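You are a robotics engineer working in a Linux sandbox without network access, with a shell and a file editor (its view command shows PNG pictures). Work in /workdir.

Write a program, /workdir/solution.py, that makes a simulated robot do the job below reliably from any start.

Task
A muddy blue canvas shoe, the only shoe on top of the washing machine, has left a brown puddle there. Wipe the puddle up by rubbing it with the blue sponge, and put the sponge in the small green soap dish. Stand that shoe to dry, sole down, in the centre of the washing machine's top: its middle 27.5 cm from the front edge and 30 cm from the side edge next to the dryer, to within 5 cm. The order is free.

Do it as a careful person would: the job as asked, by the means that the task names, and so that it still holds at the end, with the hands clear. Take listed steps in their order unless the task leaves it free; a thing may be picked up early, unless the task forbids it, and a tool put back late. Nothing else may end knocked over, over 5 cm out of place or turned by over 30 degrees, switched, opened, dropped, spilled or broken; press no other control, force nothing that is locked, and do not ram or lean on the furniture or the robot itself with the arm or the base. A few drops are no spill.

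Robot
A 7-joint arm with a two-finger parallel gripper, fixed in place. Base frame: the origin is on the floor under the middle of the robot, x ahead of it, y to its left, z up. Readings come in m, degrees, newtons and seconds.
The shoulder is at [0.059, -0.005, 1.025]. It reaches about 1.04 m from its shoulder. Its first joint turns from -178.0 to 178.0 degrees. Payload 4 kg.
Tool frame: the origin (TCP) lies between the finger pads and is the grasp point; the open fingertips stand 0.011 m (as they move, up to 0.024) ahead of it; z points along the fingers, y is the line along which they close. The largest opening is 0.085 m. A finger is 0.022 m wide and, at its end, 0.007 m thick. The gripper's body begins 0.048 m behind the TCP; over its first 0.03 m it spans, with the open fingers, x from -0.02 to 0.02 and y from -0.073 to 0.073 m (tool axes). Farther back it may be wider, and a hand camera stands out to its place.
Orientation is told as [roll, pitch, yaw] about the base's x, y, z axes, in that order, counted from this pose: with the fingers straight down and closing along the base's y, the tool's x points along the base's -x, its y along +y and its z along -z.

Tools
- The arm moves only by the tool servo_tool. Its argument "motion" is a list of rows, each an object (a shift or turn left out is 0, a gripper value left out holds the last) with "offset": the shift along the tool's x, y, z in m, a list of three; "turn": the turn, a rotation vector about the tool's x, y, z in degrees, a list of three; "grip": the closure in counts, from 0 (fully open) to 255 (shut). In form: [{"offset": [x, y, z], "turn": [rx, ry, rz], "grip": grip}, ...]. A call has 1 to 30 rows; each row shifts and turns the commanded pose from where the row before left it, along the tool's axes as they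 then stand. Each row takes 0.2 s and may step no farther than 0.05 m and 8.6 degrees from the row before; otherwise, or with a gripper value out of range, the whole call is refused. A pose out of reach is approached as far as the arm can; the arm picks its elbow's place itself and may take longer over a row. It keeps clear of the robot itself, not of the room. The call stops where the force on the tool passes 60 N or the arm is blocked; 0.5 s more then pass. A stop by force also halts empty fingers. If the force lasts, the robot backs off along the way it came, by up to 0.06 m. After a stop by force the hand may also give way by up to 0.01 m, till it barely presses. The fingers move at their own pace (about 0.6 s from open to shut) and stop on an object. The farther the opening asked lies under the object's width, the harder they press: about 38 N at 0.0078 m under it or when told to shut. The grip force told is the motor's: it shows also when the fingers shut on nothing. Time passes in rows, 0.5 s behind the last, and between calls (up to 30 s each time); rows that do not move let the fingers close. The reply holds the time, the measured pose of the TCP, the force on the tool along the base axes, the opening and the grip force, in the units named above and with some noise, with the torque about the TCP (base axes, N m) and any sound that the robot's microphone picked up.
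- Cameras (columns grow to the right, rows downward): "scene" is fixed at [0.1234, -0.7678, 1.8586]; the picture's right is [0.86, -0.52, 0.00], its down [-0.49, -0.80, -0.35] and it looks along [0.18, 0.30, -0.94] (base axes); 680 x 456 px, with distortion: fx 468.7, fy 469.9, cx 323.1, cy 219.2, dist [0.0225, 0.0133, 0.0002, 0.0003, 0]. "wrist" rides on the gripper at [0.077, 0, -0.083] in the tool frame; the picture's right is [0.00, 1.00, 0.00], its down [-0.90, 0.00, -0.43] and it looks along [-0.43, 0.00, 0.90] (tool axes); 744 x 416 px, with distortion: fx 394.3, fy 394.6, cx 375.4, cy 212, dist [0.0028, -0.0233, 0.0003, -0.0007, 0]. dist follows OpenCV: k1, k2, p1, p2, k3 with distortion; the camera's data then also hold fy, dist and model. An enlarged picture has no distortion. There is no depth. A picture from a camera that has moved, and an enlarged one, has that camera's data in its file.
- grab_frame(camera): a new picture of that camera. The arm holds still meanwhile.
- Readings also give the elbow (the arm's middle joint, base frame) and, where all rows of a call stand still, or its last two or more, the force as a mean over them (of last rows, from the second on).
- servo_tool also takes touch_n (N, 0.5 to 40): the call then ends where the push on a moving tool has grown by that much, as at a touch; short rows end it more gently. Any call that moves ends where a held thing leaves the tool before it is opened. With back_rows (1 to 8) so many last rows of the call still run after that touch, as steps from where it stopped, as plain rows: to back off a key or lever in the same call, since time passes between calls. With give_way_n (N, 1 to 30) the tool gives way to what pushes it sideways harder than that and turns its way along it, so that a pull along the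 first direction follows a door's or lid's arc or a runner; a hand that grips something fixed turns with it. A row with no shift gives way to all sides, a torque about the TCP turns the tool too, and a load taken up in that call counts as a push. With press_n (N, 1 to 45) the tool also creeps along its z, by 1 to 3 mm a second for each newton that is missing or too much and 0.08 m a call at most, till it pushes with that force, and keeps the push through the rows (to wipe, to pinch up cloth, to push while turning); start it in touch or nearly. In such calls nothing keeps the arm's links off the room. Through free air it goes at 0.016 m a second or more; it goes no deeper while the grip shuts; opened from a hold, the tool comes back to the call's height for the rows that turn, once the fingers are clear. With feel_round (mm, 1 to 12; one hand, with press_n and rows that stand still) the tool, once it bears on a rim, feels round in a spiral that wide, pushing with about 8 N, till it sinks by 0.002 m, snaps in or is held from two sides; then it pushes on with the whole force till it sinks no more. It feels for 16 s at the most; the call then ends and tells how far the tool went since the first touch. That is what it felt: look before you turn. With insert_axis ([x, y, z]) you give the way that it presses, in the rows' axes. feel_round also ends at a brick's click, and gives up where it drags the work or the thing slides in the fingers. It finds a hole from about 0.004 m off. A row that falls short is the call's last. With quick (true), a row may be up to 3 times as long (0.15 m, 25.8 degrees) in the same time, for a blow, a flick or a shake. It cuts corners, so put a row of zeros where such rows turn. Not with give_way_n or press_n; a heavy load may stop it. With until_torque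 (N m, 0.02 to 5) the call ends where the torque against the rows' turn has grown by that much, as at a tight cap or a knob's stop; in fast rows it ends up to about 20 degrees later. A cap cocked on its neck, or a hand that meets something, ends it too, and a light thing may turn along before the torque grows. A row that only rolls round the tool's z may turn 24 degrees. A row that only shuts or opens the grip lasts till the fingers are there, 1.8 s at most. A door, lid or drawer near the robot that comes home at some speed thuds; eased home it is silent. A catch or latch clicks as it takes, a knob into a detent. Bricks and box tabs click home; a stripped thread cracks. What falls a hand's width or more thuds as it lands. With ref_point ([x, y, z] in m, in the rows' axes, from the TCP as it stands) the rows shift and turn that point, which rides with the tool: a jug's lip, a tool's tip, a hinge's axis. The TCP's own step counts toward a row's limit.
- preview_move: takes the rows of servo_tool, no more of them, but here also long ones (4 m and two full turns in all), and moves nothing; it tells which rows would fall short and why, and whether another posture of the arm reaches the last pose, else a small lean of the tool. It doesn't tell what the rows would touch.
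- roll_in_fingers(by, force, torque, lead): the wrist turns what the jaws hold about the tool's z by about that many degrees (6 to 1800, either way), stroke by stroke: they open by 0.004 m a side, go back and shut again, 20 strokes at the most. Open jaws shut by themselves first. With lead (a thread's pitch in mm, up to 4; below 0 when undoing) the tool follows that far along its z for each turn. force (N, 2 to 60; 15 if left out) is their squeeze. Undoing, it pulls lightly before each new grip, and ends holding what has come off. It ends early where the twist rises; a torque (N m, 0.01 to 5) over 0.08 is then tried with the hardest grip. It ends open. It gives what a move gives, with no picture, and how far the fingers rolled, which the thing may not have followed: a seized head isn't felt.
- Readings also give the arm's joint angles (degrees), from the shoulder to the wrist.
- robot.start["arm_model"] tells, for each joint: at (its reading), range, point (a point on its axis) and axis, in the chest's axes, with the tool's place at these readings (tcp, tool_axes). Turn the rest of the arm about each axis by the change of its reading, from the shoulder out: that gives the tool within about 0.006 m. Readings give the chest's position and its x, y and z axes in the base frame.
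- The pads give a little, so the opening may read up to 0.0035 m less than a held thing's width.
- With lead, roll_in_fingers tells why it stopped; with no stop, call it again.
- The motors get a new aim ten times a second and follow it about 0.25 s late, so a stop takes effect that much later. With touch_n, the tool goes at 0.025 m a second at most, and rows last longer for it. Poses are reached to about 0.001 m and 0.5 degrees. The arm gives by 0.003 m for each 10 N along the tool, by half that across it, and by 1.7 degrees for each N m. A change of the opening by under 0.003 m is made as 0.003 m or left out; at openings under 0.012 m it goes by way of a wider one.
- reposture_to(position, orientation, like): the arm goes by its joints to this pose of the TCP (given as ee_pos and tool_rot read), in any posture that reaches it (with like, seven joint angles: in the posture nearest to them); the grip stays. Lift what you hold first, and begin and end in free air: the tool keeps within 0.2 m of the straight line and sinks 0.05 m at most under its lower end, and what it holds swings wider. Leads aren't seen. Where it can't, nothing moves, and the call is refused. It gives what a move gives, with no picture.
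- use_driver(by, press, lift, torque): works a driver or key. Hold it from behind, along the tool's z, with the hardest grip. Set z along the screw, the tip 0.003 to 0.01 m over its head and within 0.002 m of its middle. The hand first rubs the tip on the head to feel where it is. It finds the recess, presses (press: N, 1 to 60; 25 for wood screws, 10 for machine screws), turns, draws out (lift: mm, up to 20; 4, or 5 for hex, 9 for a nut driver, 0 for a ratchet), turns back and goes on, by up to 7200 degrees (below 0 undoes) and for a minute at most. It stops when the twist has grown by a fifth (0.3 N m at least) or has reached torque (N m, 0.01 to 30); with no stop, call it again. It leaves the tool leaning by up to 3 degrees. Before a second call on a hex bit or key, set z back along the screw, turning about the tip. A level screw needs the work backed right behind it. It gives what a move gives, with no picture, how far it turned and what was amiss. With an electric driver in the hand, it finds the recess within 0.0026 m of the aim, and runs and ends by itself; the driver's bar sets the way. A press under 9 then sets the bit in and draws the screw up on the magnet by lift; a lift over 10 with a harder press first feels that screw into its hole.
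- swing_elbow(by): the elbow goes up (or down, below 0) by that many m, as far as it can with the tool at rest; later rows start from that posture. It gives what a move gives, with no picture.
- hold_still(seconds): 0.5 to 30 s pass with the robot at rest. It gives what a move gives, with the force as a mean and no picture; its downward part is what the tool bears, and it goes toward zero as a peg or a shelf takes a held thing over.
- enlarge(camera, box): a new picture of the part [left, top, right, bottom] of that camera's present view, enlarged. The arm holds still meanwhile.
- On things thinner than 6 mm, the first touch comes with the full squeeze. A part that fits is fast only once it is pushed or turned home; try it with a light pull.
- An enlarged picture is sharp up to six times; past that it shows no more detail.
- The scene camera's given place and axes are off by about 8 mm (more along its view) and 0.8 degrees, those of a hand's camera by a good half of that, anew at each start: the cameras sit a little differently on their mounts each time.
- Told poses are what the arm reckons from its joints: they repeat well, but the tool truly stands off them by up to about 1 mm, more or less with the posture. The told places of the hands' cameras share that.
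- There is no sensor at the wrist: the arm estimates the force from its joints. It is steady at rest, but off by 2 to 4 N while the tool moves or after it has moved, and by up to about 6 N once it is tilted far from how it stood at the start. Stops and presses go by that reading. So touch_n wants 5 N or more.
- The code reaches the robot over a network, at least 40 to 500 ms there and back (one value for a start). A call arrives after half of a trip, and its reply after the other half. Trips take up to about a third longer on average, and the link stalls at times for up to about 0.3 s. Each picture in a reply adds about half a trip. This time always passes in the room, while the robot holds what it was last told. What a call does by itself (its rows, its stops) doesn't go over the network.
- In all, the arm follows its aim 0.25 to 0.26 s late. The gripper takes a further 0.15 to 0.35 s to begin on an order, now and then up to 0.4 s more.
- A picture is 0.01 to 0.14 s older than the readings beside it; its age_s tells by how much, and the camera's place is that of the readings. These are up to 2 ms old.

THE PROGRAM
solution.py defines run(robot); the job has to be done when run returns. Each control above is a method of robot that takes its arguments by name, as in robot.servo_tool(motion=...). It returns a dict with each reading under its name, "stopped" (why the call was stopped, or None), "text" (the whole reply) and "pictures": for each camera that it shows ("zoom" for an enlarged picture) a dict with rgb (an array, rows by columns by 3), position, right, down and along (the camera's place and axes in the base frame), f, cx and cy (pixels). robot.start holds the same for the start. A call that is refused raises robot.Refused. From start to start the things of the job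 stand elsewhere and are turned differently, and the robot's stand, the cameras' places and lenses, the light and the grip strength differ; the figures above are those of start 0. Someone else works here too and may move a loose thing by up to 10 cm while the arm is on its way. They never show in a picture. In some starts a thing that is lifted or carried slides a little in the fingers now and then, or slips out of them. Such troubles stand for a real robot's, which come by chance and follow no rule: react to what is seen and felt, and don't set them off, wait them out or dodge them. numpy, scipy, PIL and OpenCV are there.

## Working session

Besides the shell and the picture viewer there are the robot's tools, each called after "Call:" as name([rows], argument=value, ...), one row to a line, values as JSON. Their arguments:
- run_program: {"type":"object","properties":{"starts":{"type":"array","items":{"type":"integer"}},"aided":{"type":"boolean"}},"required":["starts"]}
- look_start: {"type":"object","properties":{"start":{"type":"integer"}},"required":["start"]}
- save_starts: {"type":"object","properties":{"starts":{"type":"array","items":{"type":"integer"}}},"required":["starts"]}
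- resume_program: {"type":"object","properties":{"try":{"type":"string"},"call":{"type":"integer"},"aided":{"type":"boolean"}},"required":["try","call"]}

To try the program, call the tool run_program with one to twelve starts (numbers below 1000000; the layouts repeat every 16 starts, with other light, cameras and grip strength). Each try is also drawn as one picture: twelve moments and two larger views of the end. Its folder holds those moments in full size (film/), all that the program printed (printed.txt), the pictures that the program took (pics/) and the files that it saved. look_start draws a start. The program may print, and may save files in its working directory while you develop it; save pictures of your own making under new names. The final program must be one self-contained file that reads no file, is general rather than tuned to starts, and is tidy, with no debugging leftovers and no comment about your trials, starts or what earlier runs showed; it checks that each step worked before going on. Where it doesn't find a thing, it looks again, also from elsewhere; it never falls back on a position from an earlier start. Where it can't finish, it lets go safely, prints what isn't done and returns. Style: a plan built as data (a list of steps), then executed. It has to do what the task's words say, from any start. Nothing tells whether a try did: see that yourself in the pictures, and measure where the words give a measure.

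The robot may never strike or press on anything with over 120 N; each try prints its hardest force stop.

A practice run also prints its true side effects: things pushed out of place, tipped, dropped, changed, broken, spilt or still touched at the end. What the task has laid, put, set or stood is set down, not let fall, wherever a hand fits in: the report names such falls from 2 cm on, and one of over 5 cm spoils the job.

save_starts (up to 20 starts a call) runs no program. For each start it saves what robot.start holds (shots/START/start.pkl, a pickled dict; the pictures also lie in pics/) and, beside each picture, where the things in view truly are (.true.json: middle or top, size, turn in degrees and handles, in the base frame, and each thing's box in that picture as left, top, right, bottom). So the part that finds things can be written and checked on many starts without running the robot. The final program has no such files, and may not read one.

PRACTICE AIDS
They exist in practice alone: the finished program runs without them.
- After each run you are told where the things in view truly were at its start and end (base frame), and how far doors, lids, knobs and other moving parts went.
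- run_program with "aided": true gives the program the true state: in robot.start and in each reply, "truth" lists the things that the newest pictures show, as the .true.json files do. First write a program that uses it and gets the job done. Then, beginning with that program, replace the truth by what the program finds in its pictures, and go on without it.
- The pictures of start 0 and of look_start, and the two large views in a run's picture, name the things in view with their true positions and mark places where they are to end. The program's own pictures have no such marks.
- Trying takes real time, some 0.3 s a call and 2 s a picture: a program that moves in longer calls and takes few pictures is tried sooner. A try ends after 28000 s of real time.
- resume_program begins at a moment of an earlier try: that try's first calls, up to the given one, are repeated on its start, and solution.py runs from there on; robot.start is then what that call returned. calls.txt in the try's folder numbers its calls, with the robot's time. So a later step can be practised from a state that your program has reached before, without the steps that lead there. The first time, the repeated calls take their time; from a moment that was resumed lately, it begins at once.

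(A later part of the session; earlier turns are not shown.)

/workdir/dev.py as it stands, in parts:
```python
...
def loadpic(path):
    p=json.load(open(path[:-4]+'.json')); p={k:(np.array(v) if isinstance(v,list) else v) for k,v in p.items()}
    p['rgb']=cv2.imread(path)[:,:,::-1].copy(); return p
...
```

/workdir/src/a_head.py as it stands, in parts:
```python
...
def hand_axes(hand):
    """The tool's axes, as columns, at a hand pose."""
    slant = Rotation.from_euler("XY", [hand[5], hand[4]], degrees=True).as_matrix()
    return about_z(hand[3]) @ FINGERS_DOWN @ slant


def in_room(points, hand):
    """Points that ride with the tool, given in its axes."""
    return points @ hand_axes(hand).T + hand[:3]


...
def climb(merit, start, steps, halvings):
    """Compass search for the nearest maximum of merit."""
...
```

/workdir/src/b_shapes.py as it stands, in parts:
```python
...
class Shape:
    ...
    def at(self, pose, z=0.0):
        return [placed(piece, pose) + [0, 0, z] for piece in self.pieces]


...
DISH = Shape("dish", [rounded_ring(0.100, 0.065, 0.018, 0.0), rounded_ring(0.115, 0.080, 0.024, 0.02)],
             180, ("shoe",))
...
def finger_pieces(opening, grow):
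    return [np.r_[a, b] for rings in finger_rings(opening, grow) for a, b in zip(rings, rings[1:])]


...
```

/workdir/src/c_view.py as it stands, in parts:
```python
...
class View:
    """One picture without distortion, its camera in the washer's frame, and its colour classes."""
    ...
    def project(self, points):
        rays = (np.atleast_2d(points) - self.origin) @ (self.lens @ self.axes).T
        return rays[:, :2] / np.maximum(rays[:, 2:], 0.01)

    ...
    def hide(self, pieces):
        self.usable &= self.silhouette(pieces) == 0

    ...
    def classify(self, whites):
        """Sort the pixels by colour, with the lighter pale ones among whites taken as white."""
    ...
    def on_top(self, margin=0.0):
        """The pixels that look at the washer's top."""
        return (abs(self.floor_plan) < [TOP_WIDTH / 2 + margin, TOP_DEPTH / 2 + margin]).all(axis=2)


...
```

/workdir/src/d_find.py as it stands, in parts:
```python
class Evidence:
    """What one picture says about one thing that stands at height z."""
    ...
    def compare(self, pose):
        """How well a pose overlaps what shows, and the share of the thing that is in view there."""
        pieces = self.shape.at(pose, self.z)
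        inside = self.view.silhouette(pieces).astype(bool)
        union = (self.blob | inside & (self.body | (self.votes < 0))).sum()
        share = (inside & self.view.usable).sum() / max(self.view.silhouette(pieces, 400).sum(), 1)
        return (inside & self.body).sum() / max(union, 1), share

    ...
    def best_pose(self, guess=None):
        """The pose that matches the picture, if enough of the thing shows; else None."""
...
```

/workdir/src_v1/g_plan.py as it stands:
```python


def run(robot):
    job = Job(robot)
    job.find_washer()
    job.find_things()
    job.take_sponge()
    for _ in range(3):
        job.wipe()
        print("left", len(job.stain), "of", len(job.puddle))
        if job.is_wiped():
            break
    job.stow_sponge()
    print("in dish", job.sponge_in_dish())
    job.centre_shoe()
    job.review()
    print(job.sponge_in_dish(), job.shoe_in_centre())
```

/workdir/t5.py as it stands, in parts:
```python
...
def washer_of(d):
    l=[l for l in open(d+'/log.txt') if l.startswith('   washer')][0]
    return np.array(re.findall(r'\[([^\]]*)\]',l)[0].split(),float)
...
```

```bash
cd /workdir && cat src/d_find.py src/e_arm.py
```

```text
class Evidence:
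    """What one picture says about one thing that stands at height z."""

    def __init__(self, view, shape, z=0.0):
        self.view, self.shape, self.z = view, shape, z
        own = self.body = view.colours[shape.name]
        if shape is DISH:
            # With the sponge in it, only the rim is green.
            self.body = own | filled(own | view.colours["sponge"]) & view.usable
        neutral = [~view.usable, self.body] + [view.colours[name] for name in shape.hidden_by]
        self.votes = np.where(own, 1.0, np.where(np.any(neutral, axis=0), 0.0, -1.0)).astype(np.float32)
        count, labels = cv2.connectedComponents(self.body.astype(np.uint8))
        telling = view.colours["canvas" if shape is SHOE else shape.name] & view.on_top()
        sizes = np.bincount(labels[telling], minlength=count + 1)[1:]
        self.blob = own & (labels == 1 + sizes.argmax()) & (sizes.max() > 60)

    def merit(self, pose, z=None):
        inside = self.view.silhouette(self.shape.at(pose, self.z if z is None else z))
        return cv2.mean(self.votes, inside)[0] * cv2.countNonZero(inside)

    def compare(self, pose):
        """How well a pose overlaps what shows, and the share of the thing that is in view there."""
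        pieces = self.shape.at(pose, self.z)
        inside = self.view.silhouette(pieces).astype(bool)
        union = (self.blob | inside & (self.body | (self.votes < 0))).sum()
        share = (inside & self.view.usable).sum() / max(self.view.silhouette(pieces, 400).sum(), 1)
        return (inside & self.body).sum() / max(union, 1), share

    def rules_out(self, pose):
        """Whether the thing is wanting at this pose, or a good part of it shows elsewhere."""
        overlap, share = self.compare(pose)
        shown = len(patches(self.view, self.blob & self.view.on_top(), 0)) * CELL ** 2 / self.shape.area
        return overlap < 0.68 and max(share, shown) > 0.15

    def best_pose(self, guess=None):
        """The pose that matches the picture, if enough of the thing shows; else None."""
        if not self.blob.any():
            return None
        pixels = np.argwhere(self.blob)[:, ::-1]
        points = self.view.ground(pixels, self.z + 0.6 * self.shape.height)[:, :2]
        yaw = direction(np.linalg.eigh(np.cov(points.T))[1][:, 1])
        starts = [np.r_[points.mean(axis=0), yaw + turn] for turn in (0, self.shape.period / 2)]
        if guess is not None:
            starts.append(guess)
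        fits = [climb(self.merit, start, [0.016, 0.016, 16], 4) for start in starts]
        pose, _ = max(fits, key=lambda fit: fit[1] + self.blue_toe(fit[0]))
        pose, _ = climb(self.merit, pose, [0.001, 0.001, 1], 3)
        overlap, share = self.compare(pose)
        return pose if overlap > 0.78 and share > 0.65 else None

    def blue_toe(self, pose):
        """The shoe's toe is blue all over and its heel is open, which tells its ends apart."""
        if self.shape is not SHOE:
            return 0
        toe = self.view.silhouette([placed(SHOE_TOE, pose)]).astype(bool) & self.view.usable
        return 2 * (toe & self.view.colours["canvas"]).sum() - toe.sum()


def patches(view, mask, least_area):
    """Points on the top, one to a cell, of the patches in mask no smaller than least_area."""
    flat = view.from_above(mask.astype(np.float32), (0, 0, 0), TOP_WIDTH, CELL) > 0.5
    _, labels, stats, _ = cv2.connectedComponentsWithStats(flat.astype(np.uint8))
    large = flat & (stats[labels, cv2.CC_STAT_AREA] * CELL ** 2 >= least_area)
    return np.argwhere(large)[:, ::-1] * CELL - TOP_WIDTH / 2


def muddy(view):
    """The pixels of thick mud, and those of thin smears: browner than any shadow is."""
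    shade = np.log(cv2.GaussianBlur(view.balanced, (0, 0), 1.5))
    brown = shade[..., 0] - shade[..., 2] + 0.3 * np.minimum(shade[..., 1], 0)
    plain = (view.usable & view.on_top(-0.005) & (abs(brown) < 0.1)).astype(np.float32)
    around = cv2.blur(brown * plain, (121, 121)) / np.maximum(cv2.blur(plain, (121, 121)), 1e-3)
    return view.colours["mud"] | (brown - around > 0.06)


def tub_cloud(pods):
    """Points on the white tub, from the places of the pods that lie in it."""
    around = (pods[:, None] + rounded_ring(0.06, 0.06, 0.005, 0.0)[::2, :2]).reshape(-1, 2)
    outline = cv2.convexHull(around.astype(np.float32))[:, 0]
    return skin(capped([np.c_[outline, np.full(len(outline), z)] for z in (0.0, 0.05)]))


# ----------------------------------------------------------------------------------------- arm

class Arm:
    """The robot, moved and read in the washer's frame."""

    def __init__(self, robot):
        self.robot, self.reading = robot, robot.start
        self.washer = np.zeros(3)
        self.camera_shift = np.zeros(3)
        model = robot.start["arm_model"]
        chain = np.array([model["point"][i] for i in (1, 3, 5)] + [model["tcp"]])
        self.upper_arm, self.forearm, self.hand_length = np.linalg.norm(np.diff(chain, axis=0), axis=1)
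        self.shoulder_in_base = chain[0] + robot.start["chest position"]

    def from_base(self, point):
        return unplaced(np.asarray(point) - [0, 0, TOP_HEIGHT], self.washer)

    @property
    def opening(self):
        return round(min(max(self.reading["gripper_width"], 0.0), FULL_OPENING), 3)

    @property
    def hand(self):
        turned = Rotation.from_euler("xyz", self.reading["tool_rot"], degrees=True).as_matrix()
        level = about_z(-self.washer[2]) @ turned @ about_z(180)
        heading, lean, dip = Rotation.from_matrix(level).as_euler("ZXY", degrees=True)
        position = self.from_base(self.reading["ee_pos"])
        return np.r_[position, self.unwound(heading, position), -dip, lean]

    def grips(self):
        return self.opening > 0.025 and self.reading["finger_force"] > 1

    def bearing(self, position):
        return direction(position[:2] - self.from_base(self.shoulder_in_base)[:2])

    def unwound(self, heading, position):
        """The heading within half a turn of the arm's own, where the last joint has its range."""
        return self.bearing(position) + wrap(heading - self.bearing(position))

    def strain(self, hand):
        """0 where the arm holds this pose with ease and clear of the shelf; else 1 and more is bad."""
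        fingers = hand_axes(hand)[:, 2]
        span = hand[:3] - self.hand_length * fingers - self.from_base(self.shoulder_in_base)
        distance, level = np.linalg.norm(span), np.hypot(span[0], span[1])
        cosine = (distance ** 2 + self.forearm ** 2 - self.upper_arm ** 2) / (2 * distance * self.forearm)
        forearm_slope = np.arctan2(span[2], level) - np.arccos(np.clip(cosine, -1, 1))
        wrist_bend = np.degrees(forearm_slope - np.arctan2(fingers[2], fingers[:2] @ span[:2] / level))
        body = in_room(HAND_BODY, hand)
        shelf = np.hypot(np.maximum(SHELF_FRONT - body[:, 1], 0),
                         np.maximum(SHELF_UNDERSIDE - body[:, 2], 0)).min()
        excesses = [(distance - (self.upper_arm + self.forearm - 0.022)) / 0.012,
                    (0.30 - distance) / 0.03, (18 - wrist_bend) / 10, (0.035 - shelf) / 0.02]
        return sum(max(excess, 0.0) for excess in excesses)

    def call(self, tool, **arguments):
        reply = getattr(self.robot, tool)(**arguments)
        if "ee_pos" in reply:
            self.reading = reply
        return reply

    def follow(self, waypoints, step=0.035, start=None, **options):
        """Go through hand poses, easing in and out of each; returns why it stopped early, or None."""
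        poses = [self.hand if start is None else start]
        for target in waypoints:
            way = target - poses[-1]
            size = max(np.linalg.norm(way[:3]) / step, np.linalg.norm(way[3:]) / min(200 * step, 6.0))
            shares = np.linspace(0, 1, int(1.34 * size) + 2)[1:]
            poses.extend(poses[-1] + np.outer((shares + shares ** 2 * (3 - 2 * shares) * 2) / 3, way))
        rows = []
        for before, after in zip(poses, poses[1:]):
            axes = hand_axes(before)
            turn = Rotation.from_matrix(axes.T @ hand_axes(after)).as_rotvec(degrees=True)
            rows.append({"offset": ((after[:3] - before[:3]) @ axes).tolist(), "turn": turn.tolist()})
        for part in np.array_split(np.arange(len(rows)), (len(rows) + 29) // 30):
            stopped = self.call("servo_tool", motion=[rows[i] for i in part], **options)["stopped"]
            if stopped:
                return stopped
        return None

    def go(self, waypoints, step=0.035, **options):
        """Go through hand poses in free air and make sure of the arrival."""
        stopped = self.follow(waypoints, step, **options)
        if stopped:
            raise Trouble(f"the arm was stopped: {stopped}")
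        if np.linalg.norm(self.hand[:3] - waypoints[-1][:3]) > 0.015:
            raise Trouble("the arm fell short of its aim")

    def turn_to(self, lookout):
        """Go there upright and tilt only then, which keeps the wrist well away from the shoulder."""
        self.go([np.r_[lookout[:4], 0.0, 0.0], lookout])

    def open_to(self, opening):
        self.call("servo_tool", motion=[{"grip": round(255 * (1 - opening / FULL_OPENING))}])

    def picture(self, camera):
        return self.call("grab_frame", camera=camera)["pictures"][camera]

    def wrist_view(self, picture, hiding=()):
        """The view of a wrist picture just taken, without the fingers and the pieces in hiding."""
        hand = self.hand
        view = View(picture, self.washer, hand_axes(hand) @ self.camera_shift)
        view.hide([in_room(piece, hand) for piece in finger_pieces(self.opening, 0.002) + list(hiding)])
        return view.classify(view.on_top())


class Load:
    """A thing in the fingers, from where it was (pose, height z) while the hand was at hand."""

    def __init__(self, shape, hand, pose, z):
        level = np.r_[hand[:5], 0.0]
        self.shape, self.tilt, self.yaw = shape, hand[4], pose[2] - hand[3]
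        self.base = in_hand(np.array([pose[0], pose[1], z]), level)
        self.cloud = in_hand(placed(shape.cloud, pose) + [0, 0, z], level)
        self.pieces = [in_hand(piece, level) for piece in shape.at(pose, z)]

    def hand_for(self, place, z, heading, dip=0.0, lean=0.0):
        """The hand pose that has the load over place with its lowest point at z."""
        hand = np.array([0.0, 0.0, 0.0, heading, self.tilt + dip, lean])
        hand[:2] = place[:2] - in_room(self.base, hand)[:2]
        hand[2] = z - in_room(self.cloud, hand)[:, 2].min()
        return hand

    def pose_at(self, hand):
        """The load's pose and the height of its base."""
        x, y, z = in_room(self.base, hand)
        return np.array([x, y, hand[3] + self.yaw]), z
```

```bash
cd /workdir && cat src/f_job.py src/g_plan.py
```

```text
# ----------------------------------------------------------------------------------------- job

LOOKOUTS = np.array([[0.0, -0.20, 0.25, 90, 25, 0], [0.0, -0.13, 0.24, 90, 45, 0],
                     [0.13, -0.17, 0.23, 90, 35, 0], [-0.13, -0.17, 0.23, 90, 35, 0]])
SHELF_BOARD = np.array([[x, y, SHELF_UNDERSIDE + 0.03] for x in (-0.5, 0.8) for y in (SHELF_FRONT, 0.6)])
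DISH_FLOOR = 0.005
SPONGE_OPENING, SPONGE_SQUEEZE, SPONGE_RELEASE = 0.074, 0.043, 0.067
SPONGE_PRESS = 0.008
SHOE_WAIST, SHOE_GRIP_HEIGHT, SHOE_LIFT = -0.012, 0.054, 0.016
WORKING_ROOM = 0.035


class Job:
    """What is known about the washer's top, and the actions that change it."""

    def __init__(self, robot):
        self.arm = Arm(robot)
        self.scene_washer = None
        self.washer_found = False
        self.poses = {SPONGE: None, DISH: None, SHOE: None}
        self.pods = np.empty((0, 2))
        self.puddle = np.empty((0, 2))
        self.stain = np.empty((0, 2))
        self.load = None
        self.reviewed = False

    # Looking.

    def look(self):
        """Bring the things' poses up to date by the hand camera; one that has gone is forgotten."""
        view = self.arm.wrist_view(self.arm.picture("wrist"), self.load_outline())
        for shape, known in self.poses.items():
            if not self.holds(shape):
                evidence = Evidence(view, shape, self.standing_height(shape))
                pose = evidence.best_pose(known)
                if pose is not None or known is None or evidence.rules_out(known):
                    self.poses[shape] = pose
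        self.note_pods(view)
        return view

    def look_from_afar(self):
        """Find what is missing in the scene camera, which is less exact."""
        view = View(self.arm.picture("scene"), self.scene_washer)
        view.hide([SHELF_BOARD])
        view.classify(view.on_top())
        for shape in self.missing(*self.poses):
            self.poses[shape] = Evidence(view, shape).best_pose()
        self.note_pods(view)

    def note_pods(self, view):
        pods = cv2.erode((view.colours["pods"] & view.on_top(0.03)).astype(np.uint8), None, iterations=2)
        self.pods = np.vstack([self.pods, view.ground(np.argwhere(pods)[::10, ::-1], 0.025)[:, :2]])

    def load_outline(self):
        """Pieces, in tool axes, that surely cover the load in a picture."""
        if self.load is None:
            return []
        centre = self.load.cloud.mean(axis=0)
        return [centre + 1.2 * (piece - centre) for piece in self.load.pieces]

    def standing_height(self, shape):
        sponge, dish = self.poses[SPONGE], self.poses[DISH]
        if shape is not SPONGE or sponge is None or dish is None:
            return 0.0
        return DISH_FLOOR if np.linalg.norm(sponge[:2] - dish[:2]) < 0.05 else 0.0

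    def standing(self, *ignored):
        """A cloud of points for each thing that is known to stand on the top."""
        return [placed(shape.cloud, pose) + [0, 0, self.standing_height(shape)]
                for shape, pose in self.poses.items()
                if pose is not None and shape not in ignored and not self.holds(shape)]

    def missing(self, *shapes):
        return [shape for shape in shapes if self.poses[shape] is None]

    def require(self, *shapes):
        """Look for those of these things whose pose is not known, from one place after another."""
        for lookout in LOOKOUTS:
            if self.missing(*shapes):
                self.look_from_afar()
            if self.missing(*shapes):
                self.travel(lookout)
                self.look()
        if self.missing(*shapes):
            raise Trouble("not found: " + ", ".join(shape.name for shape in self.missing(*shapes)))

    def bare_top(self, view):
        """The pixels that show the top itself, with no thing and no glare on it."""
        covered = cv2.dilate(view.silhouette(self.standing()), None, iterations=5).astype(bool)
        return view.usable & view.on_top(-0.005) & ~covered & (view.rgb.min(axis=2) < 250)

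    def side_views(self, point):
        """For either side, a low hand pose from which a point shows beside the held sponge."""
        obstacles, here = self.obstacles(), self.arm.hand

        def cost(hand):
            overhang = (abs(hand[:2]) - [TOP_WIDTH / 2 - 0.07, TOP_DEPTH / 2 - 0.07]).max()
            return (self.arm.strain(hand) + 10 * hand[2] + 20 * max(overhang, 0)
                    + 3 * shortfall(self.gap(obstacles, hand, SPONGE_SQUEEZE), 0.015)
                    + np.linalg.norm(hand[:2] - here[:2]) + abs(hand[3] - here[3]) / 200)

        def view_from(side):
            return min((self.load.hand_for(placed(np.array([-0.04, side, 0]), (*point[:2], heading)),
                                           height, heading)
                        for heading, height in product(range(50, 131, 20), (0.04, 0.07, 0.11))), key=cost)

        return sorted(map(view_from, (0.115, -0.115)), key=cost)

    # Keeping clear.

    def obstacles(self, *ignored):
        """A tree of points on everything that stands on the top."""
        tub = [tub_cloud(self.pods)] if len(self.pods) else []
        return cKDTree(np.vstack(self.standing(*ignored) + tub + [[0.0, 0.0, -1.0]]))

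    def gap(self, obstacles, hand, opening):
        """The distance, up to 0.03, of the hand and its load from the obstacles."""
        cloud = hand_cloud(opening)
        if self.load is not None:
            cloud = np.vstack([cloud, self.load.cloud])
        points = in_room(cloud, hand)
        return nearest(obstacles, points[points[:, 2] < 0.13], 0.03)

    def travel(self, target, step=0.035):
        """Go to a hand pose by the lowest way that is clear."""
        start, obstacles, opening = self.arm.hand, self.obstacles(), self.arm.opening
        wanted = 0.012 if self.load else 0.02

        def risk(hand):
            return self.arm.strain(hand) + 2 * shortfall(self.gap(obstacles, hand, opening), wanted)

        def route_risk(route):
            total = 0.0
            for a, b in zip([start] + route, route):
                count = int(max(np.linalg.norm(b[:3] - a[:3]) / 0.012, np.linalg.norm(b[3:] - a[3:]) / 5))
                total += sum(risk(hand) ** 2 for hand in np.linspace(a, b, count + 2)[1:])
            return total

        routes = [(0.0, [target])]
        for rise in (0.0, 0.02, 0.04, 0.07, 0.11):
            level = max(start[2], target[2]) + rise
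            up, over = (np.r_[hand[:2], level, hand[3:]] for hand in (start, target))
            front = (up + over) / 2 - [0, 0.08, 0, 0, 0, 0]
            routes.append((0.2 + 15 * rise, [up, over, target]))
            routes.append((0.4 + 15 * rise, [up, front, over, target]))
        best, least = None, np.inf
        for effort, route in routes:
            if effort < least and (cost := effort + route_risk(route)) < least:
                best, least = route, cost
        self.arm.go(best, step)

    # Taking and leaving.

    def holds(self, shape):
        return self.load is not None and self.load.shape is shape

    def grasp_for(self, shape):
        """The best hand pose at which to shut the fingers on a thing, and the risk that it bears."""
        pose, obstacles = self.poses[shape], self.obstacles(shape)
        opening = SPONGE_OPENING if shape is SPONGE else FULL_OPENING
        heights = (0.034, 0.042, 0.048) if shape is SPONGE else (SHOE_GRIP_HEIGHT,)
        options = []
        for turn, tilt, lean, z in product((0, 180), range(10, 36, 5), (0, -7, 7, -14, 14), heights):
            hand = np.array([pose[0], pose[1], z, self.arm.unwound(pose[2] + turn, pose), tilt, lean])
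            if shape is SHOE:
                hand[:2] = placed(np.array([SHOE_WAIST, 0, 0]), pose)[:2]
            else:
                hand[:2] -= 0.015 * hand_axes(hand)[:2, 2]
            twist = max(abs(hand[3] - self.arm.bearing(pose)) - 80, 0) / 30
            options.append((abs(tilt - 20) / 60 + abs(lean) / 25 + 60 * (z - heights[0]) + twist, hand))
        best, least = None, np.inf
        for effort, hand in sorted(options, key=lambda option: option[0]):
            if effort >= least:
                break
            way_in = np.linspace(hand, self.hover(shape, hand), 6)
            risk = (2 * max(map(self.arm.strain, way_in))
                    + 2 * shortfall(min(self.gap(obstacles, h, opening) for h in way_in[:4]), 0.005))
            if effort + risk < least:
                best, least = (hand, risk), effort + risk
        return best

    @staticmethod
    def hover(shape, grasp):
        """Where the hand stands to see a thing whole before it goes in."""
        return raised(drawn_back(grasp, 0.08), 0.025) if shape is SPONGE else drawn_back(grasp, 0.12)

    def reach_for(self, shape):
        """Bring the open fingers round a thing, looking on the way that all is still in its place."""
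        self.let_go()
        self.reviewed = False
        things = [thing for thing, pose in self.poses.items() if thing is shape or pose is not None]
        for _ in range(5):
            self.require(*things)
            hover = self.hover(shape, self.grasp_for(shape)[0])
            self.travel(hover)
            self.arm.open_to(SPONGE_OPENING if shape is SPONGE else FULL_OPENING)
            self.look()
            if self.missing(*things):
                continue
            grasp, risk = self.grasp_for(shape)
            change = self.hover(shape, grasp) - hover
            if np.linalg.norm(change[:3]) > 0.025 or abs(change[3]) > 12:
                continue
            if risk > 2.5:
                raise Trouble(f"there is no room to take the {shape.name}")
            hover = self.hover(shape, grasp)
            if self.go_in(shape, [(hover + grasp) / 2, grasp]):
                return grasp
            self.arm.follow([hover], 0.02)
            self.poses[shape] = None
            self.look()
        raise Trouble(f"the {shape.name} could not be reached")

    def go_in(self, shape, stations):
        """Feel the way in; False where the fingers meet something or the thing has moved."""
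        for station in stations:
            if self.arm.follow([station], 0.008, touch_n=9):
                return False
            view = self.arm.wrist_view(self.arm.picture("wrist"))
            if Evidence(view, shape, self.standing_height(shape)).rules_out(self.poses[shape]):
                return False
        return True

    def check_load(self):
        """Make sure that the load sits in the fingers as it should; if not, leave it."""
        shape = self.load.shape
        if not self.arm.grips():
            self.let_go()
            raise Trouble(f"the {shape.name} has left the fingers")
        if shape is SPONGE and not self.measure_sponge():
            self.let_go()
            raise Trouble("the sponge sits badly in the fingers")

    def measure_sponge(self):
        """Find the sponge's seat in the fingers from its far end; False if it is not there."""
        picture, hand = self.arm.picture("wrist"), self.arm.hand
        view = self.arm.wrist_view(picture)
        view.usable[int(view.project(in_room(np.array([0.03, 0.0, 0.0]), hand))[0, 1]):] = False
        evidence = Evidence(view.classify(view.on_top()), SQUEEZED_SPONGE)
        # The fit is made as if the hand held the sponge level.
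        level = np.r_[hand[:4], self.load.tilt, 0.0]
        view.origin = in_room(in_hand(view.origin, hand), level)
        view.axes = view.axes @ hand_axes(hand) @ hand_axes(level).T
        pose, z = self.load.pose_at(level)
        fit, _ = climb(lambda p: evidence.merit(p[:3], p[3]), np.r_[pose, z], [0.004, 0.004, 4, 0.004], 5)
        evidence.z = fit[3]
        if evidence.compare(fit[:3])[0] < 0.75 or abs(fit[3] - z) > 0.02:
            return False
        self.load = Load(SPONGE, level, fit[:3], fit[3])
        return True

    def release(self, opening):
        """Open the fingers where the load stands, draw back and look at it."""
        shape, hand = self.load.shape, self.arm.hand
        self.load, self.poses[shape] = None, None
        self.arm.open_to(opening)
        self.arm.go([drawn_back(hand, 0.03), self.hover(shape, hand)], 0.015)
        self.look()

    def let_go(self):
        """Set down whatever is held on the nearest free spot, and open the fingers."""
        if self.load is None:
            return
        opening = SPONGE_OPENING if self.holds(SPONGE) else FULL_OPENING
        if self.arm.grips():
            hand, obstacles = self.arm.hand, self.obstacles()
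            spots = [self.load.pose_at(hand)[0], *product(np.arange(-0.21, 0.22, 0.03),
                                                          np.arange(-0.14, 0.05, 0.03))]
            aim = min((self.load.hand_for(np.array(spot), 0.0, hand[3]) for spot in spots),
                      key=lambda h: np.linalg.norm(h[:2] - hand[:2]) + self.arm.strain(h)
                      + shortfall(self.gap(obstacles, h, opening), 0.012))
            self.travel(raised(aim, 0.015), 0.015)
            self.arm.follow([raised(aim, -0.002)], 0.004, touch_n=8)
        self.release(opening)

    # The washer and its things.

    def sight_washer(self):
        """The washer's rough pose from the scene camera, or else from the hand, turned that way."""
        arm, picture = self.arm, self.arm.picture("scene")
        washer = find_washer(picture)
        if washer is None:
            arm.washer = np.zeros(3)
            middle = View(picture, arm.washer).middle()
            arm.turn_to(np.r_[0.8 * middle[:2], 0.27, direction(middle), 30, 0])
            washer = find_washer(arm.picture("wrist"))
        if washer is None:
            raise Trouble("not found: washer")
        return washer

    def find_washer(self):
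        """Find the top, set the hand camera right and refine the top's pose with that camera."""
        arm = self.arm
        arm.washer = self.scene_washer = self.sight_washer()
        arm.open_to(FULL_OPENING)
        arm.turn_to(LOOKOUTS[1])
        views = []
        for lookout in LOOKOUTS[1::-1]:
            arm.go([lookout])
            arm.call("hold_still", seconds=0.5)
            picture = arm.picture("wrist")
            view = View(picture, arm.washer)
            views.append((view.classify(view.on_top()), arm.hand, arm.reading["gripper_width"]))
        shift = camera_shift(views)
        if shift is None:
            raise Trouble("the fingers do not show clearly in the hand camera")
        arm.camera_shift = shift
        washer = find_washer(picture, about_z(arm.washer[2]) @ hand_axes(arm.hand) @ shift, arm.washer)
        if washer is None:
            raise Trouble("the washer's edges do not show in the hand camera")
        arm.washer, self.washer_found = washer, True

    def survey(self):
        """Look the whole top over for the things and for mud."""
        for count, lookout in enumerate(LOOKOUTS, 1):
            self.travel(lookout)
            view = self.look()
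            mud = patches(view, view.colours["mud"] & self.bare_top(view), 1e-4)
            if len(mud) > len(self.stain):
                self.puddle, self.stain = np.vstack([self.puddle, mud]), mud
            if count >= 2 and self.knows_puddle():
                return
        raise Trouble("not found: puddle")

    def find_things(self):
        self.require(SPONGE, DISH, SHOE)

    # The sponge.

    def take_sponge(self):
        grasp = self.reach_for(SPONGE)
        self.arm.open_to(SPONGE_SQUEEZE)
        hand = self.arm.hand
        # The fingers swing forward as they shut, and press the sponge down a little.
        self.load = Load(SPONGE, hand, self.poses[SPONGE], self.standing_height(SPONGE) - 0.004)
        self.arm.follow([np.r_[grasp[:2], grasp[2] + 0.02, grasp[3:5], 0.0]], 0.01, start=grasp)
        self.check_load()

    def strokes(self, load, heading):
        """Hand poses that rub the load over the stain lane by lane, and the share that they miss."""
        obstacles, frame = self.obstacles(SPONGE), (0, 0, heading + load.yaw)
        stain = unplaced(np.c_[self.stain, np.zeros(len(self.stain))], frame)[:, :2]
        middle, half = (stain.max(axis=0) + stain.min(axis=0)) / 2, np.ptp(stain, axis=0) / 2
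        stroke, spread = max(half[0] - 0.012, 0.03), max(half[1] - 0.014, 0.006)
        cloud = np.vstack([hand_cloud(SPONGE_SQUEEZE), load.cloud])

        def hand_at(along, across):
            place = placed(np.r_[middle + [along, across], 0], frame)
            return kept_above(load.hand_for(place, -SPONGE_PRESS, heading), SPONGE_SQUEEZE, 0.004)

        def is_free(across):
            hands = [hand_at(along, across) for along in np.linspace(-stroke, stroke, 5)]
            return all(nearest(obstacles, in_room(cloud, hand), 0.01) > 0.004
                       and self.arm.strain(hand) < 1 for hand in hands)

        free = [across for across in np.linspace(-spread, spread, 13) if is_free(across)]
        if not free:
            return [], 1.0
        lanes = np.linspace(min(free), max(free), int((max(free) - min(free)) / 0.016) + 2)
        lanes = [min(free, key=lambda across: abs(across - lane)) for lane in lanes]
        missed = (abs(stain[:, 1, None] - middle[1] - lanes).min(axis=1) > 0.026).mean()
        return [hand_at(end * stroke, lane) for lane in lanes for end in (1, -1, 1)], missed

    def best_strokes(self, load):
        best = ([], 1.0)
        for turn in (0, -20, 20, -45, 45, -70):
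            if best[1] > 0:
                best = min(best, self.strokes(load, 90 - wrap(load.yaw, 180) + turn), key=lambda o: o[1])
        return best

    def wipe(self):
        """Rub the stain and look at what is left; a grip that does no good is given up."""
        path, _ = self.best_strokes(self.load)
        if not path:
            raise Trouble("there is no room to wipe")
        self.travel(raised(path[0], SPONGE_PRESS + 0.015), 0.02)
        self.check_load()
        self.look()
        path, _ = self.best_strokes(self.load)
        if not path or not self.knows_things():
            raise Trouble("something has moved")
        self.travel(raised(path[0], SPONGE_PRESS + 0.008), 0.01)
        self.arm.follow(path[:1], 0.005, touch_n=14)
        stopped = self.arm.follow(path[1:] + path[-2::-1], 0.016, start=path[0])
        self.arm.follow([raised(self.arm.hand, SPONGE_PRESS + 0.012)], 0.01)
        self.check_load()
        if stopped:
            raise Trouble(f"the arm was stopped: {stopped}")
        before = len(self.stain)
        self.inspect_puddle(self.side_views((self.puddle.min(axis=0) + self.puddle.max(axis=0)) / 2))
        if len(self.stain) > 0.8 * before:
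            self.let_go()
            raise Trouble("the rubbing did not take the mud up")

    def inspect_puddle(self, viewpoints):
        """Look at where the puddle was, from elsewhere if much is hidden, and note what is left."""
        unseen, left = self.puddle, np.empty((0, 2))
        for viewpoint in viewpoints:
            self.travel(viewpoint, 0.02)
            view = self.look()
            bare = self.bare_top(view)
            found = patches(view, muddy(view) & bare, 1.5e-5)
            left = np.vstack([left, found[cKDTree(self.puddle).query(found)[0] < 0.03]])
            unseen = unseen[cKDTree(patches(view, bare, 0)).query(unseen)[0] > 0.0015]
            if len(unseen) < 0.25 * len(self.puddle):
                self.stain = left
                return
        self.stain = np.vstack([left, unseen])

    def dish_approach(self):
        """The hand pose that lays the sponge in the dish, slanted no more than the reach asks.

        The fingertips stay above the rim, or they would wedge in the dish as they open.
        """
        dish, obstacles, load = self.poses[DISH], self.obstacles(DISH), self.load

        def cost(hand):
            slant = abs(hand[4] - load.tilt) / 20 + abs(hand[5]) / 25
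            twist = max(abs(hand[3] - self.arm.bearing(dish)) - 80, 0) / 30
            strain = max(self.arm.strain(raised(hand, rise)) for rise in (0, 0.04))
            crowding = shortfall(self.gap(obstacles, hand, SPONGE_RELEASE), 0.008)
            return slant + twist + 2 * strain + 2 * crowding

        headings = [self.arm.unwound(dish[2] + turn - load.yaw, dish) for turn in (0, 180)]
        aim = min((load.hand_for(dish, DISH_FLOOR, *slant)
                   for slant in product(headings, (0, -5, 5, 10), range(-20, 21, 5))), key=cost)
        return kept_above(aim, SPONGE_RELEASE, DISH.height + 0.004)

    def stow_sponge(self):
        """Find the dish afresh from close by, then lower the sponge into it."""
        expected = self.poses[DISH]
        self.travel(self.side_views(expected)[0], 0.02)
        self.check_load()
        self.poses[DISH] = None
        self.look()
        if self.missing(DISH) or np.linalg.norm(self.poses[DISH][:2] - expected[:2]) > 0.03:
            raise Trouble("the dish has moved")
        self.travel(raised(self.dish_approach(), 0.03), 0.015)
        self.check_load()
        self.look()
        if self.missing(DISH):
            raise Trouble("the dish has moved")
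        aim = self.dish_approach()
        self.travel(raised(aim, 0.026), 0.01)
        self.arm.follow([aim], 0.005, touch_n=8)
        self.poses[DISH] = None
        self.release(SPONGE_RELEASE)

    # The shoe.

    def shoe_place(self, load, places, turns, has_room):
        """The hand pose that stands the shoe at the best of these places, given as (x, y, effort)."""
        obstacles, yaw = self.obstacles(SHOE), self.poses[SHOE][2]
        low = SHOE.cloud[SHOE.cloud[:, 2] < 0.04]
        options = sorted((effort + abs(turn) / 40, x, y, yaw + turn)
                         for (x, y, effort), turn in product(places, turns))
        best, least = None, np.inf
        for effort, *pose in options:
            if effort >= least:
                break
            points = placed(low, pose)
            if (abs(points[:, :2]) > [TOP_WIDTH / 2 - 0.012, TOP_DEPTH / 2 - 0.012]).any():
                continue
            gap = nearest(obstacles, points, 0.03)
            if gap < 0.006 or not has_room(pose):
                continue
            hand = load.hand_for(pose, 0.0, pose[2] - load.yaw)
            cost = (effort + 3 * shortfall(gap, 0.02) + 3 * self.arm.strain(hand)
                    + 2 * shortfall(self.gap(obstacles, hand, FULL_OPENING), 0.008)
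                    + max(abs(hand[3] - self.arm.bearing(hand)) - 100, 0) / 15)
            if cost < least:
                best, least = hand, cost
        return best

    def move_shoe(self, places, turns, has_room=lambda pose: True):
        """Take the shoe by its waist, carry it low and stand it in the best of these places."""
        grasp = self.reach_for(SHOE)
        aim = self.shoe_place(Load(SHOE, grasp, self.poses[SHOE], 0.0), places, turns, has_room)
        if aim is None:
            self.arm.follow([self.hover(SHOE, grasp)], 0.02)
            raise Trouble("there is no room for the shoe")
        self.arm.open_to(0.0)
        # The fingers swing forward as they shut, and push the hand up a little.
        rise = self.arm.hand[2] - grasp[2]
        self.load = Load(SHOE, raised(grasp, rise), self.poses[SHOE], 0.0)
        self.arm.follow([np.r_[grasp[:2], grasp[2] + rise + SHOE_LIFT, grasp[3:5], 0.0]], 0.005, start=grasp)
        self.check_load()
        self.travel(raised(aim, rise + SHOE_LIFT), 0.015)
        self.check_load()
        self.arm.follow([raised(aim, rise - 0.003)], 0.004, touch_n=9)
        self.release(FULL_OPENING)

    def centre_shoe(self):
        grid = np.arange(-0.04, 0.0401, 0.005)
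        places = [(SHOE_GOAL[0] + x, SHOE_GOAL[1] + y, (np.hypot(x, y) / 0.02) ** 2)
                  for x, y in product(grid, grid) if np.hypot(x, y) < SHOE_TOLERANCE - 0.008]
        self.move_shoe(places, range(-90, 91, 10))

    def distance_from_work(self, shoe):
        """How far the shoe, at this pose, is from the stain and the sponge."""
        work = np.vstack([self.stain] + [cloud[::5, :2] for cloud in self.standing(SHOE, DISH)])
        return nearest(cKDTree(work), placed(SHOE.cloud[::5], shoe)[:, :2], 0.05)

    def move_shoe_aside(self):
        here = self.poses[SHOE]
        places = [(x, y, np.hypot(x - here[0], y - here[1]) / 0.05)
                  for x, y in product(np.arange(-0.24, 0.241, 0.015), np.arange(-0.135, 0.1, 0.015))]
        self.move_shoe(places, (0, -15, 15, -30, 30),
                       lambda pose: self.distance_from_work(pose) > WORKING_ROOM)

    def review(self):
        """Draw back with empty fingers and find everything afresh."""
        self.let_go()
        self.travel(LOOKOUTS[0])
        self.poses = dict.fromkeys(self.poses)
        self.survey()
        self.find_things()
        self.inspect_puddle(LOOKOUTS[[0, 2]])
        self.reviewed = True

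    # What holds.

    def knows_washer(self):
        return self.washer_found

    def knows_puddle(self):
        return len(self.puddle) > 0

    def knows_things(self):
        return not self.missing(SPONGE, DISH, SHOE)

    def shoe_leaves_room(self):
        """Whether the sponge can be taken and the stain rubbed with the shoe where it is."""
        if self.distance_from_work(self.poses[SHOE]) > WORKING_ROOM - 0.008:
            return True
        load, risk = self.load, 0.0
        if not self.holds(SPONGE):
            grasp, risk = self.grasp_for(SPONGE)
            load = Load(SPONGE, grasp, self.poses[SPONGE], 0.0)
        return risk < 1 and (len(self.stain) == 0 or self.best_strokes(load)[1] < 0.01)

    def holds_sponge(self):
        return self.holds(SPONGE) and self.arm.grips()

    def is_wiped(self):
        return self.knows_puddle() and len(self.stain) == 0

    def sponge_in_dish(self):
        if self.holds(SPONGE) or self.missing(SPONGE, DISH):
            return False
        sponge, dish = self.poses[SPONGE], self.poses[DISH]
        along, across, _ = unplaced(np.r_[sponge[:2], 0], dish)
        return abs(along) < 0.014 and abs(across) < 0.012 and abs(wrap(sponge[2] - dish[2], 180)) < 15

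    def shoe_in_centre(self):
        if self.holds(SHOE) or self.missing(SHOE):
            return False
        return np.linalg.norm(self.poses[SHOE][:2] - SHOE_GOAL) < SHOE_TOLERANCE - 0.006

    def is_reviewed(self):
        return self.reviewed


# ---------------------------------------------------------------------------------------- plan

@dataclass(frozen=True)
class Step:
    """An action, the test that tells that it is done, how often to try it and what it needs first."""
    name: str
    action: Callable[[Job], None]
    done: Callable[[Job], bool]
    tries: int
    needs: tuple = ()


FIND_WASHER = Step("find the washer's top", Job.find_washer, Job.knows_washer, 3)
FIND_PUDDLE = Step("find the puddle", Job.survey, Job.knows_puddle, 2)
FIND_THINGS = Step("find the sponge, the dish and the shoe", Job.find_things, Job.knows_things, 12)
MAKE_ROOM = Step("move the shoe out of the sponge's way", Job.move_shoe_aside, Job.shoe_leaves_room, 4)
TAKE_SPONGE = Step("pick up the sponge", Job.take_sponge, Job.holds_sponge, 10)

PLAN = [
    Step("wipe up the puddle", Job.wipe, Job.is_wiped, 8,
         (FIND_WASHER, FIND_PUDDLE, FIND_THINGS, MAKE_ROOM, TAKE_SPONGE)),
    Step("put the sponge in the soap dish", Job.stow_sponge, Job.sponge_in_dish, 8,
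         (FIND_WASHER, FIND_THINGS, MAKE_ROOM, TAKE_SPONGE)),
    Step("stand the shoe in the centre", Job.centre_shoe, Job.shoe_in_centre, 6,
         (FIND_WASHER, FIND_THINGS)),
    Step("draw back and look the work over", Job.review, Job.is_reviewed, 4, (FIND_WASHER,)),
]


def next_step(job, tries):
    """The first step of the plan that is not done, or its first unmet need, with tries left."""
    for step in PLAN:
        if tries[step] < step.tries and not step.done(job):
            due = next((need for need in step.needs if not need.done(job)), step)
            if tries[due] < due.tries:
                return due
    return None


def attempt(robot, job, name, action):
    """Run an action; where it goes wrong, say why."""
    try:
        action(job)
    except (Trouble, robot.Refused) as trouble:
        print(f"{name}: {trouble}")


def run(robot):
    job, tries = Job(robot), Counter()
    while (step := next_step(job, tries)) is not None:
        tries[step] += 1
        attempt(robot, job, step.name, step.action)
    attempt(robot, job, "let go", Job.let_go)
    undone = [step.name for step in PLAN if not step.done(job)]
    print("not done: " + "; ".join(undone) if undone else "done")
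```

```bash
cd /workdir && cat mont.py && python mont.py 2 runs/016_start207/pics/046_wrist.png runs/016_start207/pics/048_wrist.png runs/016_start207/pics/052_wrist.png runs/016_start207/pics/053_scene.png; cat devtail.py; cat t5.py t6.py
```

```text
import sys,cv2,numpy as np,glob
def mont(files,out,cols=2,w=744,h=420):
    ims=[]
    for f in files:
        im=cv2.imread(f); s=min(w/im.shape[1],h/im.shape[0]); im=cv2.resize(im,None,fx=s,fy=s,interpolation=cv2.INTER_AREA)
        c=np.zeros((h,w,3),np.uint8); c[:im.shape[0],:im.shape[1]]=im; cv2.putText(c,f.split('/')[-1][:-4],(5,18),0,.6,(0,0,255),2); ims.append(c)
    while len(ims)%cols: ims.append(ims[0]*0)
    cv2.imwrite(out,np.vstack([np.hstack(ims[i:i+cols]) for i in range(0,len(ims),cols)]))
if __name__=='__main__':
    cols=int(sys.argv[1]); w=min(744,1600//cols)
    mont(sys.argv[2:],'pics/m.png',cols,w,int(w*420/744))


import pickle as _pk, time as _tm, traceback as _tb
np.set_printoptions(precision=4,suppress=True,linewidth=200)
_LOG=open('log.txt','w'); _truth={}; _J=[]
def _p(*a): print(*a,file=_LOG,flush=True)
_call=Arm.call
def _c(self,tool,**k):
    r=_call(self,tool,**k); self.n=getattr(self,'n',0)+1
    for t in r.get('truth',[]): _truth[t['name']]=t
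    if tool=='servo_tool':
        _p(self.n,'  move',len(k['motion']),k['motion'][0].get('grip',''),'t',r['time_s'],self.hand.round(3),'F',r['contact_force'],'w',r['gripper_width'],r['finger_force'],'q',np.round(r['joint angles']).astype(int).tolist(),r['stopped'] or '',[l for l in r['text'].split('\n') if 'sound' in l or 'heard' in l or 'thud' in l] or '')
    elif tool=='grab_frame': _p(self.n,'  pic',k['camera'])
    return r
Arm.call=_c
_N={'sponge':'blue sponge','dish':'soap dish','shoe':'canvas shoe'}
def _true(job,shape):
    t=_truth.get(_N[shape.name])
    if t is None: return None
    p=job.arm.from_base(t['centre'])
    if 'corners' in t:
        co=np.array(t['corners']); d=co[0]-co[1]+co[3]-co[2]; yaw=np.degrees(np.arctan2(d[1],d[0]))
    else: yaw=t['yaw']
    return np.r_[p[:2],yaw-job.arm.washer[2],p[2]]
def _mk(_look):
  def _l(self):
    v=_look(self); s=''
    for sh,p in self.poses.items():
        if self.holds(sh): continue
        t=_true(self,sh)
        s+=f' {sh.name} '+('None' if p is None else str(p.round(3)))
        if p is not None and t is not None: e=p-t[:3]; s+=' e(%.0f,%.0f,%.0f)'%(e[0]*1e3,e[1]*1e3,wrap(e[2],sh.period))
    _p('     look',s); return v
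  return _l
Job.look=_mk(Job.look); Job.look_from_afar=_mk(Job.look_from_afar)
_ft=fit_top
def fit_top(*a):
    r=_ft(*a); _p('       top',r); return r
_cl=climb
def climb(m,s,st,h):
    r=_cl(m,s,st,h)
    if list(st)==[0.0008]*3: _p('       calib',r)
    return r
_cmp=Evidence.compare
def _cc(self,pose):
    r=_cmp(self,pose); _J[:]=[r]; return r
Evidence.compare=_cc
_ms=Job.measure_sponge
def _m(self):
    r=_ms(self); t=_true(self,SPONGE); s=''
    if t is not None and r: p,z=self.load.pose_at(self.arm.hand); e=p-t[:3]; s=' e(%.1f,%.1f,%.0f) z %.1f'%(e[0]*1e3,e[1]*1e3,wrap(e[2],180),(z+.015-t[3])*1e3)
    _p('     held',r,self.load.base,round(self.load.yaw,1),round(_J[0][0],2),s); return r
Job.measure_sponge=_m
_ro=Evidence.rules_out
def _r(self,pose):
    r=_ro(self,pose); o,s=self.compare(pose)
    if s>.15: _p('       cmp',self.shape.name,round(o,2),round(s,2),'OUT' if r else '')
    return r
Evidence.rules_out=_r
_mud=muddy; _k=[0]
def muddy(view):
    m=_mud(view); _k[0]+=1; im=view.rgb[:,:,::-1].copy(); im2=im.copy(); im2[m&view.usable]=(255,0,255); im2[~view.usable]//=2
    cv2.imwrite(f'mud{_k[0]}.png',np.hstack([im,im2])); return m
for _n in('inspect_puddle','let_go','reach_for'):
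    def _w(f,n=_n):
        def g(self,*a,**k):
            _p('  --',n)
            try: return f(self,*a,**k)
            finally:
                if n=='inspect_puddle': _p('   stain',len(self.stain),'of',len(self.puddle))
        return g
    setattr(Job,_n,_w(getattr(Job,_n)))
_att=attempt
def attempt(robot,job,name,action):
    _p('==',name); t=_tm.process_time()
    def a(j):
        try: action(j)
        except Exception as e: _p('== TROUBLE',name,repr(e)[:200]); raise
    _att(robot,job,name,a)
    if 'washer' in name: _p('   washer',job.arm.washer,'scene',job.scene_washer,'shift',job.arm.camera_shift)
    _p('   cpu',round(_tm.process_time()-t,1))
import glob,re,sys
from dev import *
for f in sorted(glob.glob('src/*.py')): exec(open(f).read())
def washer_of(d):
    l=[l for l in open(d+'/log.txt') if l.startswith('   washer')][0]
    return np.array(re.findall(r'\[([^\]]*)\]',l)[0].split(),float)
if __name__=='__main__':
  for d in sorted(glob.glob('runs/01[23]_*')):
    w=washer_of(d); out=[]
    for f in sorted(glob.glob(d+'/pics/*wrist.png'))[1:]:
        v=View(loadpic(f),w); v.classify(v.on_top())
        m=v.colours['pods']&v.on_top(0.03)
        res=[]
        for mm in (m,cv2.morphologyEx(m.astype(np.uint8),cv2.MORPH_OPEN,np.ones((5,5),np.uint8))>0):
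            g=v.ground(np.argwhere(mm)[:,::-1],0.025) if mm.any() else np.zeros((0,3))
            bad=(abs(g[:,:2]-[.18,.205])>[.1,.08]).any(axis=1); res.append((int(bad.sum()),int((~bad).sum())))
        if res[0][0]>30: out.append((f[-13:-10],res))
    print(d,out)
from t5 import *
class R: pass
def mkjob(run,s):
    r=R(); r.start=load(s%16)[0]; j=Job(r); j.arm.washer=washer_of(run); return j
if __name__=='__main__':
    d='runs/013_start115'; j=mkjob(d,115)
    sw=np.array(re.findall(r'\[([^\]]*)\]',[l for l in open(d+'/log.txt') if l.startswith('   washer')][0])[1].split(),float)
    v=View(loadpic(d+'/pics/063_scene.png'),sw); v.hide([SHELF_BOARD]); v.classify(v.on_top()); j.note_pods(v); print(j.pods.min(0),j.pods.max(0))
    j.poses={SPONGE:np.array([-.106,.103,145.8]),DISH:np.array([-.105,.104,147.3]),SHOE:np.array([.152,-.059,272.45])}
    g,_=j.grasp_for(SHOE); L=Load(SHOE,g,j.poses[SHOE],0.)
    ob=j.obstacles(SHOE); low=SHOE.cloud[SHOE.cloud[:,2]<.04]
    for pose in ([0,0,272],[.015,0,272],[.02,0,272],[0,0,252],[0,0,232],[0,0,202]):
        h=L.hand_for(np.array(pose,float),0,pose[2]-L.yaw); print(pose,nearest(ob,placed(low,pose),.03),j.arm.strain(h),j.gap(ob,h,.085))
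```

View /workdir/pics/m.png

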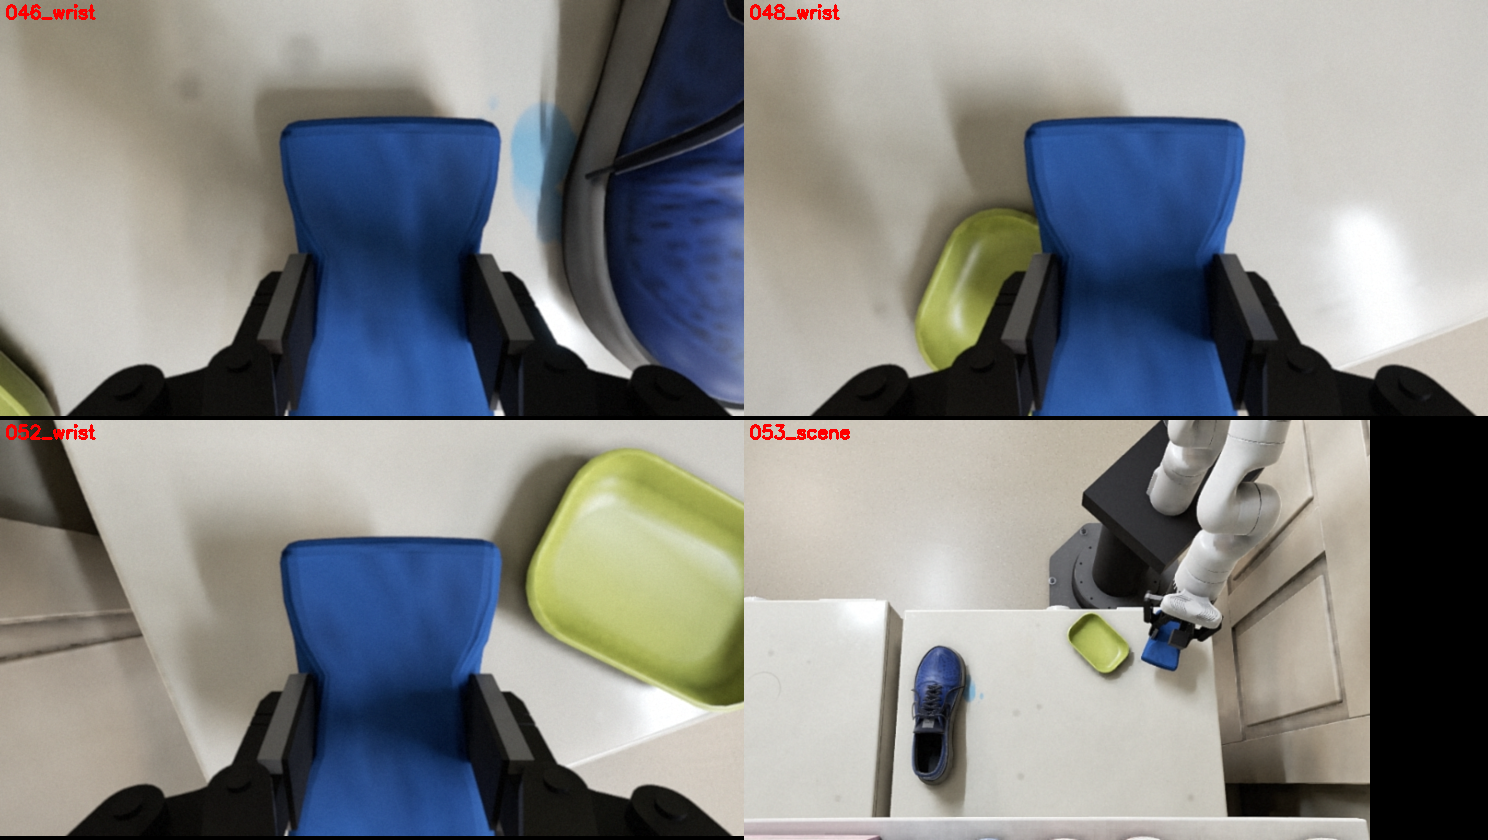

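```bash
cd /workdir && cat > t9.py <<'EOF'
from t5 import *
d='runs/016_start207'; w=washer_of(d)
import json
pic=loadpic(d+'/pics/052_wrist.png')
hand=np.array([-0.208,-0.209,0.08,70.029,20.,0.094])
v=View(pic,w,hand_axes(hand)@np.array([-0.0075,-0.0048,0.0047]))
v.hide([in_room(p,hand) for p in finger_pieces(0.045,0.002)])
v.classify(v.on_top())
e=Evidence(v,DISH)
print(e.compare(np.array([-0.084,-0.204,134.57])), e.best_pose())
p,_=climb(e.merit,np.array([-0.084,-0.204,134.57]),[.016,.016,16],6); print(p,e.compare(p))
im=v.rgb[:,:,::-1].copy(); im2=im.copy(); im2[v.colours['dish']]=(255,0,255); im2[e.body&~v.colours['dish']]=(0,255,255)
for pc in DISH.at(p):
    cv2.polylines(im2,[cv2.convexHull(v.project(pc).astype(np.int32))],True,(0,0,255))
cv2.imwrite('pics/m.png',np.vstack([im,im2]))
hsv=cv2.cvtColor(v.balanced,cv2.COLOR_RGB2HSV)
for (x,y) in [(620,160),(640,200),(660,220),(600,120),(700,240),(420,60),(650,300),(300,60)]: print((x,y),hsv[y,x].round(2),v.rgb[y,x])
EOF
python t9.py
```

```text
(np.float64(0.6409817608646701), np.float64(0.7662264681090194)) None
[ -0.085  -0.206 136.07 ] (np.float64(0.6680502683117002), np.float64(0.7678098400028256))
(620, 160) [66.95  0.26  0.99] [199 204 144]
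(640, 200) [66.11  0.34  0.96] [191 197 123]
(660, 220) [67.29  0.36  0.94] [186 193 116]
(600, 120) [71.29  0.18  1.05] [210 216 170]
(700, 240) [68.57  0.37  0.87] [169 177 106]
(420, 60) [282.25   0.     1.01] [208 206 199]
(650, 300) [224.49   0.06   1.27] [247 249 251]
(300, 60) [22.54  0.01  0.97] [200 198 190]
```

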